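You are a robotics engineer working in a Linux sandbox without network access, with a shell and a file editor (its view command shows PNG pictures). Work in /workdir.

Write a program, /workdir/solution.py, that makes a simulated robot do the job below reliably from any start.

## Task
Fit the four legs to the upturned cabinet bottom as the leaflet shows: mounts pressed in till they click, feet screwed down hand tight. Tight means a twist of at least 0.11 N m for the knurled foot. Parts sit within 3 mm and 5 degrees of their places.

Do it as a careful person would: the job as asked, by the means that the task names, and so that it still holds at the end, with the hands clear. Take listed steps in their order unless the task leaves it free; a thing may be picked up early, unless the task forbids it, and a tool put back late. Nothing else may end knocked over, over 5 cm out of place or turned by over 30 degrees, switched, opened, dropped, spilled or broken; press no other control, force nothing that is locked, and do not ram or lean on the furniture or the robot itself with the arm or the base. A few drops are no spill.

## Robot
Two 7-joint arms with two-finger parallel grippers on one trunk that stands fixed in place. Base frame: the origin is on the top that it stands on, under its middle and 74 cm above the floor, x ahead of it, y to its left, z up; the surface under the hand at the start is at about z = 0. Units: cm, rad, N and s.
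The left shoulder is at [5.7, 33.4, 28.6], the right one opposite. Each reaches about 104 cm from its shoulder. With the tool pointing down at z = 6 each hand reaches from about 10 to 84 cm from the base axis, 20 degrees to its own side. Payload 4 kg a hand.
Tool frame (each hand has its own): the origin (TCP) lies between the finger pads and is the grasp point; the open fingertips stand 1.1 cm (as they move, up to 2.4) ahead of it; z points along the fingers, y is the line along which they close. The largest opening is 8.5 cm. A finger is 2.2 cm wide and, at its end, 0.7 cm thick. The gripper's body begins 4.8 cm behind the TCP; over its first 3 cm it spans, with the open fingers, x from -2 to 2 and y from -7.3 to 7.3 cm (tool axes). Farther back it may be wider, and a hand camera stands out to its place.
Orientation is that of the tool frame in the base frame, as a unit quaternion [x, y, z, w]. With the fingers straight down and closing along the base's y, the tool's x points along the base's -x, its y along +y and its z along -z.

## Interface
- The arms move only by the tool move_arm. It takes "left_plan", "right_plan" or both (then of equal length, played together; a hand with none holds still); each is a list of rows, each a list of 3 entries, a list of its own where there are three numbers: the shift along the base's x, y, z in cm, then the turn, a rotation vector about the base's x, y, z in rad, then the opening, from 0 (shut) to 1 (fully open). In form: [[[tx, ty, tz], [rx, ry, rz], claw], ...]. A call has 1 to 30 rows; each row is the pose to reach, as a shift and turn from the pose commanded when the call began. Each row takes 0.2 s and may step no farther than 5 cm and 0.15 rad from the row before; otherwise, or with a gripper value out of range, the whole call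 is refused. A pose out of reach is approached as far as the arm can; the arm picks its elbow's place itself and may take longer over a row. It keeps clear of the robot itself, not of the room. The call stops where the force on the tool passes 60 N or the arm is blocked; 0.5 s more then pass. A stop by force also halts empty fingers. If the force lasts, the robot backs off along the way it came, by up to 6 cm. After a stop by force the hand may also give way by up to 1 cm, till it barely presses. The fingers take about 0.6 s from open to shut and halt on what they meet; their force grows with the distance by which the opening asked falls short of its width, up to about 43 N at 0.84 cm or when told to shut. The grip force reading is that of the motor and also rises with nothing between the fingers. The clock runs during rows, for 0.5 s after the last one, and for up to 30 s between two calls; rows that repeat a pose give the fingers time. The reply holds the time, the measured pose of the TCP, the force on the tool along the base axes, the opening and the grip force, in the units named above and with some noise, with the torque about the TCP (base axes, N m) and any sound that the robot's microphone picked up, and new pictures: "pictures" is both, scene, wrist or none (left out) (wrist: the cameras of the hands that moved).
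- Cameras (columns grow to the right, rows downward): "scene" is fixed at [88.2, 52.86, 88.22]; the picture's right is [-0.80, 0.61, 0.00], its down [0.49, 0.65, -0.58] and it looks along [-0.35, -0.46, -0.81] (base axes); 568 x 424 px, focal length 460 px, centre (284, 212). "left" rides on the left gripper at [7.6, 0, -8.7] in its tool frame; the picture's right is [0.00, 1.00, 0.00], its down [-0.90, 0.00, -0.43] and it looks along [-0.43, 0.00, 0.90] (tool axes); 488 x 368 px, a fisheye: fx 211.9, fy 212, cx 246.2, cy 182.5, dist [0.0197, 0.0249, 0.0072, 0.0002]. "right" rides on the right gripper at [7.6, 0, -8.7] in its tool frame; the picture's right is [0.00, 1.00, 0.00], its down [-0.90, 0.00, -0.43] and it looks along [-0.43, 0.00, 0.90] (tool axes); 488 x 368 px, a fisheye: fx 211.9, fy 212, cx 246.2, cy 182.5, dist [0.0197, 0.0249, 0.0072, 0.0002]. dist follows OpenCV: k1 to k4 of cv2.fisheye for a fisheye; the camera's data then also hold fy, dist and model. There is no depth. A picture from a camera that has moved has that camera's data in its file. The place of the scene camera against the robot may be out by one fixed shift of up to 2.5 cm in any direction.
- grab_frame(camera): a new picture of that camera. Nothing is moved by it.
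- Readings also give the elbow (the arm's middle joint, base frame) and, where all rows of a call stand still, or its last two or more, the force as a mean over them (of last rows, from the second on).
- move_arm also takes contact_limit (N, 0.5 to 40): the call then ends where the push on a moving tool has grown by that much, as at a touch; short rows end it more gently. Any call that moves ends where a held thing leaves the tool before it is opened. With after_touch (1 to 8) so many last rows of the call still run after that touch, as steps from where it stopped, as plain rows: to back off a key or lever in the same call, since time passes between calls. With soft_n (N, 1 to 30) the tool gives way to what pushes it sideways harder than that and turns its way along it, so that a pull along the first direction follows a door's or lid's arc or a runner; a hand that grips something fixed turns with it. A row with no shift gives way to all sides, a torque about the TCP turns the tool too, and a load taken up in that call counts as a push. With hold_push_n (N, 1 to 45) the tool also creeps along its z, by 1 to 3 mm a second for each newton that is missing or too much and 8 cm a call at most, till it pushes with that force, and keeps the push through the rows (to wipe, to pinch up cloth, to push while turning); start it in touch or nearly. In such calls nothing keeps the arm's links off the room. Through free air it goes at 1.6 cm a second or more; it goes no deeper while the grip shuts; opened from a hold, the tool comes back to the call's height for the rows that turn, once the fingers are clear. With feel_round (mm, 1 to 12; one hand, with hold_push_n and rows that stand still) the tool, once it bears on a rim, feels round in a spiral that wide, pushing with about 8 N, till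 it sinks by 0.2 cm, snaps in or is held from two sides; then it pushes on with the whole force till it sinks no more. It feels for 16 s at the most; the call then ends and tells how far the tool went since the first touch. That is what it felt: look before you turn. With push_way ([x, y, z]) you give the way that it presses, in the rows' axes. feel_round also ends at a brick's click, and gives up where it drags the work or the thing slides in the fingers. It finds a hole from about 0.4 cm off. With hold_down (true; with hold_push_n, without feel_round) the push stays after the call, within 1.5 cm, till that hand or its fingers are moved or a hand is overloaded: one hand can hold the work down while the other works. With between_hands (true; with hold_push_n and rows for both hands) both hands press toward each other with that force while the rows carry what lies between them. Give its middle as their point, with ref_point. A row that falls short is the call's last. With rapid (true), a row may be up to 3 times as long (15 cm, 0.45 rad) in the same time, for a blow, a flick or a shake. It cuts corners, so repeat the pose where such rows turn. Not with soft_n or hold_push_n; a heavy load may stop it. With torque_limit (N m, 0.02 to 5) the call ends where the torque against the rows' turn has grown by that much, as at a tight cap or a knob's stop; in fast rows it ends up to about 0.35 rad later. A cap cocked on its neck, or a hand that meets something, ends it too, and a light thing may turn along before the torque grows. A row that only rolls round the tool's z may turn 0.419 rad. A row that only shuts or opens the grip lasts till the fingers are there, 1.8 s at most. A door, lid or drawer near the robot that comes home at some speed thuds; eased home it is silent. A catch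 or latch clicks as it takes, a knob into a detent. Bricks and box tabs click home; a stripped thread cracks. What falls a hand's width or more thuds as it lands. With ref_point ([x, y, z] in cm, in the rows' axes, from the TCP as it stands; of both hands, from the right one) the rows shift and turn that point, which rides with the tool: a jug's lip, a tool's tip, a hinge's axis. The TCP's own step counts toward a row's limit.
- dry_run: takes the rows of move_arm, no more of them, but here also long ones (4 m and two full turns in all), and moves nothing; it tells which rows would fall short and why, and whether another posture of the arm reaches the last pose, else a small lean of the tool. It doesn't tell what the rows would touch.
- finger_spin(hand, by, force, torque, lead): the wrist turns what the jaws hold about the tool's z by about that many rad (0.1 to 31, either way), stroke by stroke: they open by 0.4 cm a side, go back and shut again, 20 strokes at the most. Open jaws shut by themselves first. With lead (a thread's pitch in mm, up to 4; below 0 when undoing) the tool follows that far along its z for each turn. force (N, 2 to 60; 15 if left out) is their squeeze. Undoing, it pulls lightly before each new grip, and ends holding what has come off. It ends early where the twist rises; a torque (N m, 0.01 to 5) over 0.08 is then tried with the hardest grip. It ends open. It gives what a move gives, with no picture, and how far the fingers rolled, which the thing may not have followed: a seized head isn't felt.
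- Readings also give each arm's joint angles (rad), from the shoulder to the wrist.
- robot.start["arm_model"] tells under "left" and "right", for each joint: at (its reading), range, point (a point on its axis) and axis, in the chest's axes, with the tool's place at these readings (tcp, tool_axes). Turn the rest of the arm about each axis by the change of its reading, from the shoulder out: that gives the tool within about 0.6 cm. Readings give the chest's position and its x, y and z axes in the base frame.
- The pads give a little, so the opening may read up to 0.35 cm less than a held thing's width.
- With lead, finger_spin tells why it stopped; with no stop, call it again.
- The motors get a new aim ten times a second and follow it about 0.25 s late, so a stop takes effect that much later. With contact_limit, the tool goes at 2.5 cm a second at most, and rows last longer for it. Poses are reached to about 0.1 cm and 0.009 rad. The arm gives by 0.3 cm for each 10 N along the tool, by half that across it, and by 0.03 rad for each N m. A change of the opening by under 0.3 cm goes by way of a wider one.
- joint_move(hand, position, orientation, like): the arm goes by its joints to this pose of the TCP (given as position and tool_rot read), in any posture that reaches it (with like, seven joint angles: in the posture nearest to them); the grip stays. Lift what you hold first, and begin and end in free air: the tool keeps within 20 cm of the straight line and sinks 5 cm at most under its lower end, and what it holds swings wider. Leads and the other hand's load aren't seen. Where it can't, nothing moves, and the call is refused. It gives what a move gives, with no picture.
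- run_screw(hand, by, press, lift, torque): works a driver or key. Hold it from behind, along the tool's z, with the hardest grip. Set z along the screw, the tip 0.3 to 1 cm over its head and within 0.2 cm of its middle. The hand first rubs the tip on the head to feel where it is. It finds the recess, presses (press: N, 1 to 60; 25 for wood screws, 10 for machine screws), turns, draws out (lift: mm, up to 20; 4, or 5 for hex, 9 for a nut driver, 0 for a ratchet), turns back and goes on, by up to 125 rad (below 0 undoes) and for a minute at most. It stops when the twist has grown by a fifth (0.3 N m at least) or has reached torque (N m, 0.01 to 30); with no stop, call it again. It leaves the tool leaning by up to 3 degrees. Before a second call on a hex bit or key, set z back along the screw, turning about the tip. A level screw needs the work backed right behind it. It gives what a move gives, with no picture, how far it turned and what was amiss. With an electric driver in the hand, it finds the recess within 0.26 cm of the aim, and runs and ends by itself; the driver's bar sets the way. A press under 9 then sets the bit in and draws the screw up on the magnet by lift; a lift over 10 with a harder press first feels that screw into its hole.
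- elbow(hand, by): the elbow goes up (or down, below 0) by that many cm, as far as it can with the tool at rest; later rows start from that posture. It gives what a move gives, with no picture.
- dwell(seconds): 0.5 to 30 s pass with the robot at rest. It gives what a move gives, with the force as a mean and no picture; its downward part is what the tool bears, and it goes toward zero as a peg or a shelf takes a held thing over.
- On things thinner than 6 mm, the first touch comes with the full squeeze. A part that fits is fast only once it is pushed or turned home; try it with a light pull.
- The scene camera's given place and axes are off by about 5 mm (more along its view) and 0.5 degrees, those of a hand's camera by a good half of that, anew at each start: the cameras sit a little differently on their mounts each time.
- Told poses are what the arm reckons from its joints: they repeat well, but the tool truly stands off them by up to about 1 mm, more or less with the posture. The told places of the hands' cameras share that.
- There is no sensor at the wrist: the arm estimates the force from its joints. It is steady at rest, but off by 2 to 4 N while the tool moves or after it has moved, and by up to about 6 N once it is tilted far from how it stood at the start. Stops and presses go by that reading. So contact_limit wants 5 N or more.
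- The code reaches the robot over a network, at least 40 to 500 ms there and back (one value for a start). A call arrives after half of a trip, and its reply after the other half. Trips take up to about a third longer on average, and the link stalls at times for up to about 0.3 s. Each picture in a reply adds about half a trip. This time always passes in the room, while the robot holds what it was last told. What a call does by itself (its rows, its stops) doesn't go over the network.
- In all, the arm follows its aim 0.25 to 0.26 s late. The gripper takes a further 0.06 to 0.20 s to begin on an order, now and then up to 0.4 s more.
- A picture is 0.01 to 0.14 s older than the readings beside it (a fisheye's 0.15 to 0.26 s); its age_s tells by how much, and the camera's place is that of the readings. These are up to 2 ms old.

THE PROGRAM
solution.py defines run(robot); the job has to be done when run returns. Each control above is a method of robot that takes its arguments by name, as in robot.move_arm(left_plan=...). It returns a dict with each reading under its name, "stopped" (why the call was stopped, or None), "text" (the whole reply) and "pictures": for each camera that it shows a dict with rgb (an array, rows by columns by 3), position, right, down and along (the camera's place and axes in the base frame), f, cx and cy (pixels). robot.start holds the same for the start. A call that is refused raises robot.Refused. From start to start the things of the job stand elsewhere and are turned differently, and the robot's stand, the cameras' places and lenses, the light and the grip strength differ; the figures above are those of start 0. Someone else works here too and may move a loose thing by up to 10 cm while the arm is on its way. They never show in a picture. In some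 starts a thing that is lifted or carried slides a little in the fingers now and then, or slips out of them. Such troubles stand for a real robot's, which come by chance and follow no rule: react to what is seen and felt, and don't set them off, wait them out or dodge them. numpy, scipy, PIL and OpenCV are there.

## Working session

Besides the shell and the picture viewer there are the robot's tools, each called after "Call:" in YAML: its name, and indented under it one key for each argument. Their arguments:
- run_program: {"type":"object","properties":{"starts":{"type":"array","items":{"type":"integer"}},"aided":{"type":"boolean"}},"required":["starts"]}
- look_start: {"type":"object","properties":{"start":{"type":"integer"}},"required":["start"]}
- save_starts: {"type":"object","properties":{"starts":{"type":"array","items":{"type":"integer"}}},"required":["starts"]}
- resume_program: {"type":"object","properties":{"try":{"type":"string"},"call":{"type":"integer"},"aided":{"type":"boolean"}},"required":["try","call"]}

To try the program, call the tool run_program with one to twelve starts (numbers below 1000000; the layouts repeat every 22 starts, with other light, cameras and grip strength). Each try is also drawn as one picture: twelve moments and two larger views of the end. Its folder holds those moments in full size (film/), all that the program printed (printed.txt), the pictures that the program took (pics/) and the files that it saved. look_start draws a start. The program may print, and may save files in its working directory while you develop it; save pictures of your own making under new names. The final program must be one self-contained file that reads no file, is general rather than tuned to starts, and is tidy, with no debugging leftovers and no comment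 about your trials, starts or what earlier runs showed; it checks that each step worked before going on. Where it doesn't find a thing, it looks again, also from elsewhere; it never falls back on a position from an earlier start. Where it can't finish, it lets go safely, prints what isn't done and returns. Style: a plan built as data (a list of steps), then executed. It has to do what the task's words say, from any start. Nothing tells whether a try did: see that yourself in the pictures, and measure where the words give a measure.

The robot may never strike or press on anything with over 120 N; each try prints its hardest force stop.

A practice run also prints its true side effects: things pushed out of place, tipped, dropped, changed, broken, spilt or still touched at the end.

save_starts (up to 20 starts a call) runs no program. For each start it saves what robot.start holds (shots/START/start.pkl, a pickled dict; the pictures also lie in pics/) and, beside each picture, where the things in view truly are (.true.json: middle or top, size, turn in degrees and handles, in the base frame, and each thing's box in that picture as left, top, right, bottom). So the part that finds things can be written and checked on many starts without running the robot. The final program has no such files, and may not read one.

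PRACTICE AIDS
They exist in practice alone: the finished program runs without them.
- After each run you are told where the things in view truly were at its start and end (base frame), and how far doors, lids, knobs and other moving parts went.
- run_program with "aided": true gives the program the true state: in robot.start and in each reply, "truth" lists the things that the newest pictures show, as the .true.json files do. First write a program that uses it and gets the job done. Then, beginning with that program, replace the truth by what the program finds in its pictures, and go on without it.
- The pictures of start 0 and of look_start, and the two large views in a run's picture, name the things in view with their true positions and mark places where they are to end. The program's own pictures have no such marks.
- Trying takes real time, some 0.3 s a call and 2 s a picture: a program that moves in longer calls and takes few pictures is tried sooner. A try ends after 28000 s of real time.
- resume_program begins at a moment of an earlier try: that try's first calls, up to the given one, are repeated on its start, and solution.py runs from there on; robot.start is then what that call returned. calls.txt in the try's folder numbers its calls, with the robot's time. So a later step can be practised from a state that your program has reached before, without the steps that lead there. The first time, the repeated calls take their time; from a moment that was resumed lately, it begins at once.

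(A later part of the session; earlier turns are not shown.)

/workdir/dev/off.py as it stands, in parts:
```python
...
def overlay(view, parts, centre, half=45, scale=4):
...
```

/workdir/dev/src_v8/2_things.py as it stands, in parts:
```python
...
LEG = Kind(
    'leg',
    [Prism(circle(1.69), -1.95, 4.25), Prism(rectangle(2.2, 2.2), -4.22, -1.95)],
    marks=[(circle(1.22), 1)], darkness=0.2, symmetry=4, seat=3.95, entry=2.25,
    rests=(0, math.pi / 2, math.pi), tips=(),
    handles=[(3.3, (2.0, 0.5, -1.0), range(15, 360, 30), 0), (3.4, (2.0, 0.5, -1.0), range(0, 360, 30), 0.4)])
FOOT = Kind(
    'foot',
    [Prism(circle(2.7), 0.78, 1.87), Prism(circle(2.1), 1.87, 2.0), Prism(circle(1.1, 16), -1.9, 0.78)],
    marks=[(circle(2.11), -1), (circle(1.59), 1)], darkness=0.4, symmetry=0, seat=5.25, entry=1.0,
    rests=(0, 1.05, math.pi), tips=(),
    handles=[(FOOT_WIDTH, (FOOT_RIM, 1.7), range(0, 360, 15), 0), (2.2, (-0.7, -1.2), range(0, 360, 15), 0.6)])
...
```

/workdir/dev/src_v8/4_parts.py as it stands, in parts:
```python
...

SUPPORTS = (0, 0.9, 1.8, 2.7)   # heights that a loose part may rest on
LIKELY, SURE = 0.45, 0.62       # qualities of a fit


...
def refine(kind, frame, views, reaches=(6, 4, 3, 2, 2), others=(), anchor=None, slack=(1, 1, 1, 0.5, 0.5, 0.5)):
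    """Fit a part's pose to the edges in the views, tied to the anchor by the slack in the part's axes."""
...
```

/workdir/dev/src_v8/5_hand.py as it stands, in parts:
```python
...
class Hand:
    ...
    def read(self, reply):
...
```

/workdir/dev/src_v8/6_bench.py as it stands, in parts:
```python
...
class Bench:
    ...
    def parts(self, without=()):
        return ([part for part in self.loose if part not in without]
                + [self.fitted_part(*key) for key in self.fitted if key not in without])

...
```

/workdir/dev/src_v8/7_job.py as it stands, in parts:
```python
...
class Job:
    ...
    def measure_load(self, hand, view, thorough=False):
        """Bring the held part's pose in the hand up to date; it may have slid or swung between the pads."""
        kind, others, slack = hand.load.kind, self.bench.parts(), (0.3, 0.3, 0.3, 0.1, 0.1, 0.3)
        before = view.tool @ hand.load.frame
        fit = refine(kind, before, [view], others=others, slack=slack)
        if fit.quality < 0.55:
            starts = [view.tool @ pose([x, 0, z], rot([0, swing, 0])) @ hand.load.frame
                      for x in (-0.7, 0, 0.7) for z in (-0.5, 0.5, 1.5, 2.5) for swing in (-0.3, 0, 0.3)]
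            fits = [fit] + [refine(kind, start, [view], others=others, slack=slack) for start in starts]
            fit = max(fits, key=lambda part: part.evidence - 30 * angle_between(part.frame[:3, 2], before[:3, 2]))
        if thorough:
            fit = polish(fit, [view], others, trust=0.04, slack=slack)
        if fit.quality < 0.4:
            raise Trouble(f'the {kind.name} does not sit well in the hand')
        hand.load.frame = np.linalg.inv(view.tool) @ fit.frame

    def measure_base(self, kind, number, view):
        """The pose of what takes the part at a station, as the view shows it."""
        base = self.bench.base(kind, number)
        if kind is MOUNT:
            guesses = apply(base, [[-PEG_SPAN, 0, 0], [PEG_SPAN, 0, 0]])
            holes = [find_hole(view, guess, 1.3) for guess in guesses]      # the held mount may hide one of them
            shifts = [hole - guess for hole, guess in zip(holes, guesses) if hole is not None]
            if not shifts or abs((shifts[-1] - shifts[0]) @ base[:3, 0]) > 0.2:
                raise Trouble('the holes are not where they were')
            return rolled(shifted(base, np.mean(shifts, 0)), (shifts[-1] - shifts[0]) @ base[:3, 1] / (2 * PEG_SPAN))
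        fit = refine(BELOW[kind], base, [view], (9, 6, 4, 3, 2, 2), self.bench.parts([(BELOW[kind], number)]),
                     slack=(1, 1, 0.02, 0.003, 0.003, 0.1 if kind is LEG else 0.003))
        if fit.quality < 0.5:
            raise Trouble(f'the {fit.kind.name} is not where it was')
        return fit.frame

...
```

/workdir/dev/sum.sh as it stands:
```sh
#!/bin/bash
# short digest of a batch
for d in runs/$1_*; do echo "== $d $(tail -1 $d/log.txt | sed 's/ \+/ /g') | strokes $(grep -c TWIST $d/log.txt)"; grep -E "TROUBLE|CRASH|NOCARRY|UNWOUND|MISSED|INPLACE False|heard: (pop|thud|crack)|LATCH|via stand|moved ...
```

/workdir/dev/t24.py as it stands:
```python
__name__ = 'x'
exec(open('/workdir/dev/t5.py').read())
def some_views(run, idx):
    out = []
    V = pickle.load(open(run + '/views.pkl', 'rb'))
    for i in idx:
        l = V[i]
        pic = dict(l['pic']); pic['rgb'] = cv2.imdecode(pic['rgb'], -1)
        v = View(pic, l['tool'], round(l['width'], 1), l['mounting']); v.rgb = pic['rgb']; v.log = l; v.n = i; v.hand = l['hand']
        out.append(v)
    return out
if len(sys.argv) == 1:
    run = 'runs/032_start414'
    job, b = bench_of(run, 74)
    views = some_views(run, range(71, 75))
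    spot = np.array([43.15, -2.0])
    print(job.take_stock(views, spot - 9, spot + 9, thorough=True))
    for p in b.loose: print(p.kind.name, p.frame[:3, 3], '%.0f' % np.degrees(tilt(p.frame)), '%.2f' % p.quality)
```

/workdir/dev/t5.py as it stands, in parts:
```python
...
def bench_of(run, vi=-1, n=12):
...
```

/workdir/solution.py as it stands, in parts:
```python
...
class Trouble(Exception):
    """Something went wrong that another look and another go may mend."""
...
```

```bash
cd /workdir; bash dev/sum.sh 036 170; OMP_NUM_THREADS=1 python dev/t13.py 036 | awk '{printf "%s rel %s n=%d\n", $1, $8, NF-14}' | tr '\n' ';'
```

```text
== runs/036_start431 1602.0 #646 END real 1900 cpu 47 | strokes 68
1281.7 #529 PICK left 3 via stand foot [34.59 33.2 1.79] yaw -124.0 tilt 58.2 | err [-0.11 -0.3 -0.11] yaw -0.0 tilt -1.8
== runs/036_start432 2010.5 #860 END real 2314 cpu 62 | strokes 119
 231.1 #128 TROUBLE the mount slipped out of the right hand q 0.88 v31
 376.0 #207 PICK right 3 via stand mount [ 69. -38.15 2.33] yaw 92.8 tilt 102.9 | err [ 0.1 -0.05 -0.07] yaw 0.8 tilt -1.1
 590.4 #318 move_arm {'hold_push_n': 10, 'feel_round': 3, 'push_way': [0, 0, -1]} [38.5, -13.11, 10.85] F [0.6, 0.2, 1.1] Mz -0.03 op 3.27 ['the left tool went since the 
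== runs/036_start434 2147.2 #859 END real 2367 cpu 89 | strokes 105
 422.2 #213 TROUBLE the leg slipped out of the left hand q 0.83 v45
1638.5 #660 TROUBLE the leg is not where it was q 0.50 v91
== runs/036_start435 1737.0 #722 END real 2097 cpu 50 | strokes 107
== runs/036_start436 1953.2 #817 END real 2195 cpu 66 | strokes 117
 391.7 #208 PICK left 2 via stand leg [23.04 22.96 1.58] yaw -87.8 tilt 90.2 | err [-0.16 -0.04 -0.02] yaw 0.2 tilt 0.2
 460.2 #239 PICK right 2 via stand leg [ 48.27 -10.17 4.22] yaw -2.3 tilt 90.8 | err [-0.03 0.03 -0.18] yaw -2.3 tilt 0.8
== runs/036_start437 2244.4 #1012 END real 2512 cpu 115 | strokes 138
 248.1 #143 TROUBLE the mount is no longer where it was q 0.04 v34
 443.0 #253 TROUBLE the leg slipped out of the left hand q 0.82 v59
 553.8 #313 PICK left 1 via stand leg [51.75 19.23 4.54] yaw 173.8 tilt 88.1 | err [0.05 0.03 0.14] yaw -4.2 tilt 0.1
1830.1 #848 PICK left 3 via stand foot [34.62 29.79 1.8 ] yaw -93.1 tilt 57.7 | err [ 0.02 -0.11 -0.1 ] yaw 0.0 tilt -2.3
1873.4 #865 UNWOUND left [0.131, -0.016, 0.145, 1.578, 0.003, 1.576, 0.323]
== runs/036_start438 1651.8 #706 END real 1966 cpu 48 | strokes 100
== runs/036_start439 1934.7 #726 END real 2169 cpu 49 | strokes 101
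 488.3 #234 MISSED leg proud 2.81 True
 491.9 #236 v52 load moved 0.96 [ 4. -0. -2.] op 3.29 q 0.54 leg [33.81 -8.28 12.06] yaw 88.3 tilt 3.6 | err [-0.09 0.12 -0.04] yaw -2.7 tilt 0.6
== runs/036_start440 2058.7 #829 END real 2376 cpu 49 | strokes 142
== runs/036_start441 1931.4 #704 END real 2129 cpu 54 | strokes 97
 389.9 #184 v42 load moved 0.80 [-4. 1. -0.] op 3.29 q 0.80 leg [52.22 -5.24 9.11] yaw -0.1 tilt 4.2 | err [ 0.02 -0.04 -0.09] yaw -0.1 tilt 0.2
== runs/036_start442 2003.5 #781 END real 2214 cpu 77 | strokes 99
 405.0 #203 PICK left 2 via stand leg [28.43 31.84 1.58] yaw -101.7 tilt 90.5 | err [ 0.03 0.04 -0.02] yaw -1.7 tilt 0.5
 950.1 #416 TROUBLE the foot is no longer where it was q 0.09 v65
== runs/036_start443 1708.8 #701 END real 1994 cpu 57 | strokes 78
 182.9 #103 PICK right 1 via stand mount [ 71.7 -27.02 2.18] yaw 107.4 tilt 36.9 | err [-0. -0.02 -0.02] yaw 0.4 tilt -0.1
 214.4 #119 UNWOUND right [-0.529, 0.007, -0.51, 1.557, 0.007, 1.583, 0.314]
 538.4 #289 PICK right 0 via stand foot [ 33.47 -27.68 1.76] yaw -102.8 tilt 58.1 | err [-0.03 0.02 -0.14] yaw 0.0 tilt -1.9
036_start431 rel -1.0 n=25;036_start431 rel -5.0 n=13;036_start431 rel -4.0 n=14;036_start431 rel -4.0 n=16;036_start432 rel -4.0 n=33;036_start432 rel -1.0 n=31;036_start432 rel 1.0 n=32;036_start432 rel 0.0 n=23;036_start434 rel -6.0 n=11;036_start434 rel 0.0 n=30;036_start434 rel 0.0 n=32;036_start434 rel 0.0 n=32;036_start435 rel 0.0 n=31;036_start435 rel -5.0 n=16;036_start435 rel -1.0 n=26;036_start435 rel -3.0 n=34;036_start436 rel -1.0 n=32;036_start436 rel 0.0 n=24;036_start436 rel -2.0 n=35;036_start436 rel -3.0 n=26;036_start437 rel 0.0 n=18;036_start437 rel -4.0 n=49;036_start437 rel -3.0 n=39;036_start437 rel -3.0 n=32;036_start438 rel 1.0 n=19;036_start438 rel -1.0 n=37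;036_start438 rel -1.0 n=19;036_start438 rel 0.0 n=25;036_start439 rel -2.0 n=45;036_start439 rel -4.0 n=14;036_start439 rel 1.0 n=21;036_start439 rel 0.0 n=21;036_start440 rel -1.0 n=27;036_start440 rel -2.0 n=45;036_start440 rel 1.0 n=48;036_start440 rel -1.0 n=22;036_start441 rel 1.0 n=22;036_start441 rel -1.0 n=15;036_start441 rel 0.0 n=28;036_start441 rel -6.0 n=32;036_start442 rel -3.0 n=33;036_start442 rel 0.0 n=20;036_start442 rel 1.0 n=32;036_start442 rel -5.0 n=14;036_start443 rel -3.0 n=14;036_start443 rel 1.0 n=29;036_start443 rel -1.0 n=13;036_start443 rel 2.0 n=22;
```

```bash
cd /workdir && grep -n -B6 -A2 "leg is not where it was" runs/036_start434/log.txt | sed 's/ \+/ /g' | cut -c1-220; grep -n -B8 -A14 "MISSED" runs/036_start439/log.txt | sed 's/ \+/ /g' | cut -c1-260; grep -n -B5 -A4 "590.4 #318 *move" runs/036_start432/log.txt | sed 's/ \+/ /g' | cut -c1-420; echo; grep -h " base q .* leg " runs/03[0-9]_*/log.txt | awk '{print $6}' | sort -n | head -20 | tr '\n' ' '; echo; grep -h " base q .* mount " runs/03[0-9]_*/log.txt | awk '{print $6}' | sort -n | head -20 | tr '\n' ' '
```

```text
253-1626.3 #655 move_arm {'contact_limit': 20} [57.17, 45.83, 9.38] F [-0.6, -0.3, -0.7] Mz 0.01 op 5.33 []
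254-1626.3 #655 picked lean 1 turn 3.3 op 5.33 load [ 0. -0. 2.36] pitch 0 q [-0.227, 0.723, 0.042, 1.531, -0.045, 0.873, 0.166]
255-1626.3 #656 CARRY foot [[57.2, 45.8, 5.1], [57.2, 45.8, 5.7], [50.8, 5.4, 5.7]]
256-1633.3 #658 v90 load moved 0.09 [ 0. -0. 14.] op 5.33 q 0.81 foot [50.75 5.32 7.69] yaw -15.8 tilt 0.3 | err [ 0.05 -0.08 0.19] yaw -0.0 tilt -0.7
257-1633.3 #658 CARRY foot [[50.7, 5.3, 5.8], [50.8, 5.4, 14.8], [39.2, 18.9, 14.8]]
258-1638.5 #660 v91 load moved 0.02 [ 0. -0. 9.] op 5.33 q 0.83 foot [39.24 18.75 16.72] yaw -7.3 tilt 0.3 | err [ 0.04 -0.05 0.22] yaw 0.0 tilt -0.7
259:1638.5 #660 TROUBLE the leg is not where it was q 0.50 v91
260-1638.5 #660 RECOVER
261-1642.4 #662 move_arm {'contact_limit': 20} [39.35, 18.84, 22.0] F [-0.9, 0.1, -1.1] Mz 0.1 op 5.33 []
89- 450.9 #223 picked lean 0 turn 2.9 op 3.29 load [-0. -0. 3.35] pitch 0 q [0.255, 0.899, 0.358, 1.105, -0.302, 1.18, 0.314]
90- 450.9 #224 CARRY leg [[67.4, 27.2, 4.1], [67.4, 27.2, 5.7], [48.0, 27.2, 5.7], [45.7, 0.4, 5.7]]
91- 458.9 #226 v50 load moved 0.41 [ 1. -1. 1.] op 3.29 q 0.71 leg [45.76 0.31 10.25] yaw 90.8 tilt 2.1 | err [ 0.06 -0.09 0.45] yaw 0.8 tilt 1.1
92- 458.9 #226 CARRY leg [[45.8, 0.3, 6.0], [45.8, 0.3, 8.8], [34.4, -8.7, 8.8]]
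93- 463.4 #228 v51 load moved 0.43 [-3. -0. -1.] op 3.29 q 0.57 leg [34.7 -8.84 13.3 ] yaw 89.7 tilt 2.5 | err [ 0.4 -0.24 0.7 ] yaw -0.3 tilt 2.5
94- 463.4 #228 v51 base q 0.97 mount [ 38.77 -13.13 3.5 ] yaw -90.0 tilt 0.0 | err [-0.03 0.07 0. ] yaw -0.0 tilt 0.0
95- 470.9 #233 move_arm {'contact_limit': 8} [38.45, -12.85, 13.02] F [1.2, -1.7, 0.6] Mz 0.02 op 3.29 ["stopped in row 4 (left hand): the force on the tool changed by as much as was asked; the commanded pose now lies on the row's line, as far along as the too
96- 488.3 #234 move_arm {'hold_push_n': 10, 'feel_round': 3, 'push_way': [0, 0, -1]} [38.08, -13.05, 13.01] F [3.1, -1.6, 6.8] Mz 0.0 op 3.29 ['the left tool went since the first touch: [-0.39, -0.13, 0.0]']
97: 488.3 #234 MISSED leg proud 2.81 True
98- 491.9 #236 v52 load moved 0.96 [ 4. -0. -2.] op 3.29 q 0.54 leg [33.81 -8.28 12.06] yaw 88.3 tilt 3.6 | err [-0.09 0.12 -0.04] yaw -2.7 tilt 0.6
99- 491.9 #236 v52 base q 0.97 mount [ 38.75 -13.12 3.5 ] yaw -90.0 tilt 0.0 | err [-0.05 0.08 0. ] yaw 0.0 tilt 0.0
100- 501.9 #241 move_arm {'contact_limit': 8} [38.66, -13.13, 10.85] F [0.4, -1.1, 1.5] Mz 0.08 op 3.29 ["stopped in row 15 (left hand): the force on the tool changed by as much as was asked; the commanded pose now lies on the row's line, as far along as the t
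101- 501.9 #241 PRESSED leg proud -0.01 True
102- 507.9 #245 INPLACE True q 0.84 off [-0.01 0.03 0. ] leg [ 38.74 -13.09 7.45] yaw 90.0 tilt 0.3 | err [-0.06 0.11 -0.05] yaw -2.0 tilt 0.3
103- 513.0 #247 PICK left 3 direct leg [45.39 39.8 5.15] yaw -17.0 tilt 0.2 | err [-0.01 0.1 -0.05] yaw 1.0 tilt 0.2
104- 519.0 #250 move_arm {'contact_limit': 10} [45.34, 39.86, 8.49] F [1.5, 0.5, 0.8] Mz -0.01 op 4.92 []
105- 523.5 #252 move_arm {'contact_limit': 20} [45.38, 39.79, 12.45] F [0.8, -0.7, -0.6] Mz -0.05 op 3.29 []
106- 523.5 #252 picked lean 1 turn 3.1 op 3.29 load [ 0. -0. 3.35] pitch 0 q [0.166, 0.475, 0.456, 1.951, -0.278, 0.773, 0.483]
107- 523.5 #253 CARRY leg [[45.4, 39.8, 4.9], [45.4, 39.8, 5.7], [47.1, 1.2, 5.7]]
108- 530.5 #255 v55 load moved 0.13 [-0. 0. -2.] op 3.29 q 0.80 leg [47.05 1.32 9.94] yaw -91.2 tilt 0.5 | err [-0.05 0.12 0.04] yaw -1.2 tilt -0.5
109- 530.5 #255 CARRY leg [[47.0, 1.3, 5.7], [47.1, 1.3, 8.4], [37.1, 15.6, 8.4]]
110- 535.2 #257 v56 load moved 0.06 [ 0. 0. -0.] op 3.29 q 0.80 leg [37.11 15.59 12.56] yaw -91.8 tilt 0.4 | err [-0.09 0.09 -0.04] yaw -0.8 tilt -0.6
111- 535.2 #257 v56 base q 0.96 mount [38.77 9.3 3.5 ] yaw -89.9 tilt 0.0 | err [-0.03 0.1 -0. ] yaw 0.1 tilt 0.0
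123- 568.6 #310 v70 load moved 0.15 [ 0. 0. -0.] op 3.27 q 0.73 leg [45.7 0.42 9.82] yaw -0.4 tilt 0.0 | err [ 0. 0.12 -0.18] yaw -0.4 tilt 0.0
124- 568.6 #310 CARRY leg [[45.7, 0.4, 5.6], [45.7, 0.5, 8.3], [34.2, -8.5, 8.3]]
125- 572.7 #312 v71 load moved 0.04 [-0. 0. 0.] op 3.27 q 0.68 leg [34.08 -8.48 12.59] yaw -0.3 tilt 0.3 | err [-0.02 0.12 -0.21] yaw -0.3 tilt 0.3
126- 572.7 #312 v71 base q 0.93 mount [ 38.83 -13.14 3.44] yaw 90.0 tilt 0.0 | err [ 0.03 0.06 -0.06] yaw 0.0 tilt 0.0
127- 579.9 #317 move_arm {'contact_limit': 8} [38.88, -13.28, 12.49] F [-0.7, -0.4, 0.1] Mz 0.03 op 3.27 ["stopped in row 8 (left hand): the force on the tool changed by as much as was asked; the commanded pose now lies on the row's line, as far along as the tool got"]
128: 590.4 #318 move_arm {'hold_push_n': 10, 'feel_round': 3, 'push_way': [0, 0, -1]} [38.5, -13.11, 10.85] F [0.6, 0.2, 1.1] Mz -0.03 op 3.27 ['the left tool went since the first touch: [-0.37, 0.19, 0.15]', 'heard: pop', 'stopped in row 3 (left hand): it sank and bears again, or is held from two sides; the commanded pose is now the measured one']
129- 592.3 #319 move_arm {'contact_limit': 15} [38.52, -13.15, 10.71] F [1.4, 2.3, 9.6] Mz 0.07 op 3.27 ['heard: snap']
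130- 592.3 #319 PRESSED leg proud -0.09 True
131- 598.0 #323 INPLACE True q 0.80 off [-0.05 -0.02 -0. ] leg [ 38.78 -13.16 7.39] yaw 0.1 tilt 0.5 | err [-0.02 0.04 -0.11] yaw 0.1 tilt 0.5
132- 602.8 #325 PICK left 3 direct leg [67.62 35.4 4.11] yaw 104.3 tilt 0.3 | err [ 0.02 0. -0.19] yaw 1.3 tilt 0.3

0.55 0.61 0.62 0.64 0.65 0.67 0.68 0.68 0.69 0.69 0.69 0.69 0.70 0.70 0.70 0.70 0.70 0.70 0.71 0.71 
0.78 0.80 0.83 0.85 0.86 0.86 0.86 0.88 0.88 0.88 0.89 0.89 0.90 0.90 0.90 0.90 0.90 0.90 0.90 0.91 
```

```bash
cd /workdir && cat > dev/t27.py <<'EOF'
__name__ = 'x'
import sys; sys.argv.append('x')
exec(open('/workdir/dev/t24.py').read())
run = 'runs/036_start434'
job, b = bench_of(run, 91)
v, = some_views(run, [91])
base = b.base(FOOT, 3)
fit = refine(LEG, base, [v], (9, 6, 4, 3, 2, 2), b.parts([(LEG, 3)]), slack=(1, 1, 0.02, 0.003, 0.003, 0.003))
print(fit.quality, fit.frame[:3, 3], base[:3, 3], [t['centre'] for t in v.log['truth'] if t['name'] == 'cabinet leg'])
im = overlay(v, [(LEG, fit.frame)], fit.frame[:3, 3], 80, 4)
cv2.imwrite('v/h434.png', im[..., ::-1])
EOF
OMP_NUM_THREADS=1 python dev/t27.py
```

```text
0.49682799968655655 [43.89 14.23  7.43] [43.88 14.25  7.43] [[43.8, -8.2, 7.5], [62.2, 14.2, 7.5], [43.9, 14.2, 7.5], [62.2, -8.2, 7.5]]
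```

View /workdir/v/h434.png

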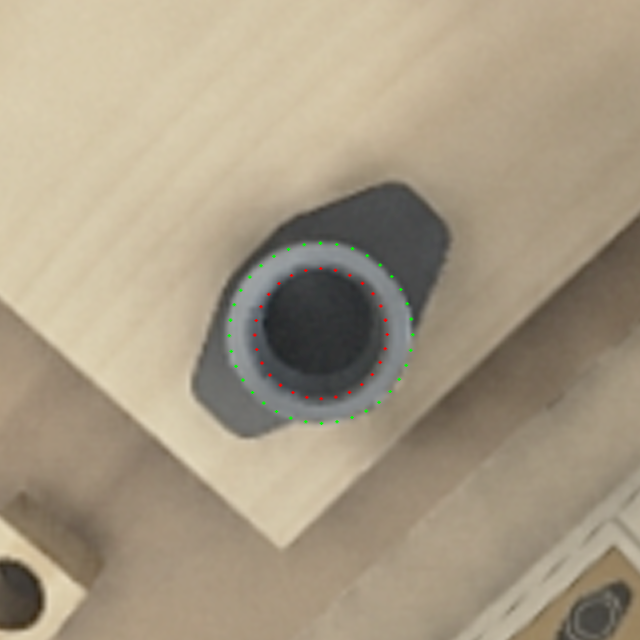

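```bash
cd /workdir && python - <<'EOF'
def edit(p, pairs):
    s=open(p).read()
    for a,b in pairs:
        assert s.count(a)==1,a
        s=s.replace(a,b)
    open(p,'w').write(s)
edit('src/4_parts.py', [("""SUPPORTS = (0, 0.9, 1.8, 2.7)   # heights that a loose part may rest on
LIKELY, SURE = 0.45, 0.62       # qualities of a fit
""", """SUPPORTS = (0, 0.9, 1.8, 2.7)           # heights that a loose part may rest on
FAINT, LIKELY, SURE = 0.4, 0.45, 0.62   # qualities of a fit
""")])
edit('src/7_job.py', [("        if fit.quality < 0.4:\n", "        if fit.quality < FAINT:\n"),
("        if fit.quality < 0.5:\n            raise Trouble(f'the {fit.kind.name} is not where", "        if fit.quality < FAINT:\n            raise Trouble(f'the {fit.kind.name} is not where")])
EOF
./mk.sh final && cp -r src dev/src_v9 && head -30 solution.py && awk 'length > 120' solution.py | wc -l; grep -n -i -E "truth|open\(|pickle|debug|trial|runs/|start [0-9]" solution.py; python -m pyflakes solution.py 2>&1 | head; sed -n '/def spin/,/def latch_again/p' solution.py; md5sum solution.py
```

```text
1550 solution.py
import contextlib
import functools
import itertools
import math
import re
from dataclasses import dataclass, replace

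import cv2
import numpy as np
from scipy import ndimage
from scipy.linalg import block_diag
from scipy.optimize import least_squares
from scipy.spatial.transform import Rotation

# ---------------------------------------------------------------- geometry (cm, rad; poses are 4 x 4)

UP = np.array([0.0, 0.0, 1.0])
DOWN = np.diag([-1.0, 1.0, -1.0])


def rot(vector):
    return Rotation.from_rotvec(vector).as_matrix()


def rot_z(angle):
    return rot([0, 0, angle])


def rotvec(matrix):
    return Rotation.from_matrix(matrix).as_rotvec()
0
562:        def misses(trial):
563:            return np.concatenate([((view.project(apply(trial, points)) - found) * normals).sum(1)
python3.13: No module named pyflakes
    def spin(self, hand):
        """Spin the foot down with a light grip, and tell whether it has begun to resist."""
        reply = self.robot.finger_spin(hand=hand.name, by=28, force=5, torque=0.06, lead=10 * THREAD_PITCH)
        return bool(hand.read(reply)['stopped'])

    def tighten(self, hand, stroke):
        """Turn the foot on by one stroke, and give the twist that it bore: the reading's drop at letting go."""
        if hand.roll(hand.tool) > 1.5:
            hand.settle(hand.upright(hand.tool[:3, 3]))
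        hand.set_fingers(0)
        hand.play([rolled(hand.tool, stroke * min(1, row / 6)) for row in range(1, 10)])
        loaded = hand.twist
        hand.set_fingers(hand.width + 1)
        return loaded - hand.twist

    def turn_till_tight(self, hand, loose):
        """Turn the foot till it is tight, and give the mean twist that it bore in the last strokes."""
        twists, stroke, popped, hand.latched = [], STROKE, False, True
        for _ in range(4 * STROKES):
            if loose:
                twists = []
                if not any(self.spin(hand) for _ in range(3)):
                    break
            twists.append(self.tighten(hand, stroke))
            if not hand.latched:
                popped = True
                self.latch_again(hand)
                hand.set_fingers(hand.width + 1)
            borne, at_end = np.mean(twists[-10:]), len(twists) >= STROKES
            if len(twists) >= 10:
                if borne >= (TIGHT if popped or at_end else FIRM):
                    return borne
                stroke = STROKE if popped or borne >= TIGHT else 1.2 * STROKE
            loose = at_end and borne < LOOSE
        raise Trouble('the foot does not come tight')

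    def latch_again(self, hand):
8682121fab772997433d202a4eee7092  solution.py
```

```bash
cd /workdir && python - <<'EOF'
p='src/1_geometry.py'; s=open(p).read()
doc='''"""Fits four legs to the upturned cabinet bottom: the mounts, then the legs, then the feet.

Parts are found by fitting their edges to the pictures of the hand cameras. Each is taken, measured in the hand, lined
up with its seat by sight and pressed home; the feet are spun down and then tightened in short, measured strokes.
The plan is the list that make_plan gives. A step that fails is tried again after a new look at the bench.
"""
'''
open(p,'w').write(doc+s)
EOF
./mk.sh final && awk 'length > 120' solution.py | wc -l; rm -rf dev/src_v9; cp -r src dev/src_v9; cp solution.py dev/final_v9.py; ls runs | grep -c start70
```

```text
1556 solution.py
0
0
```

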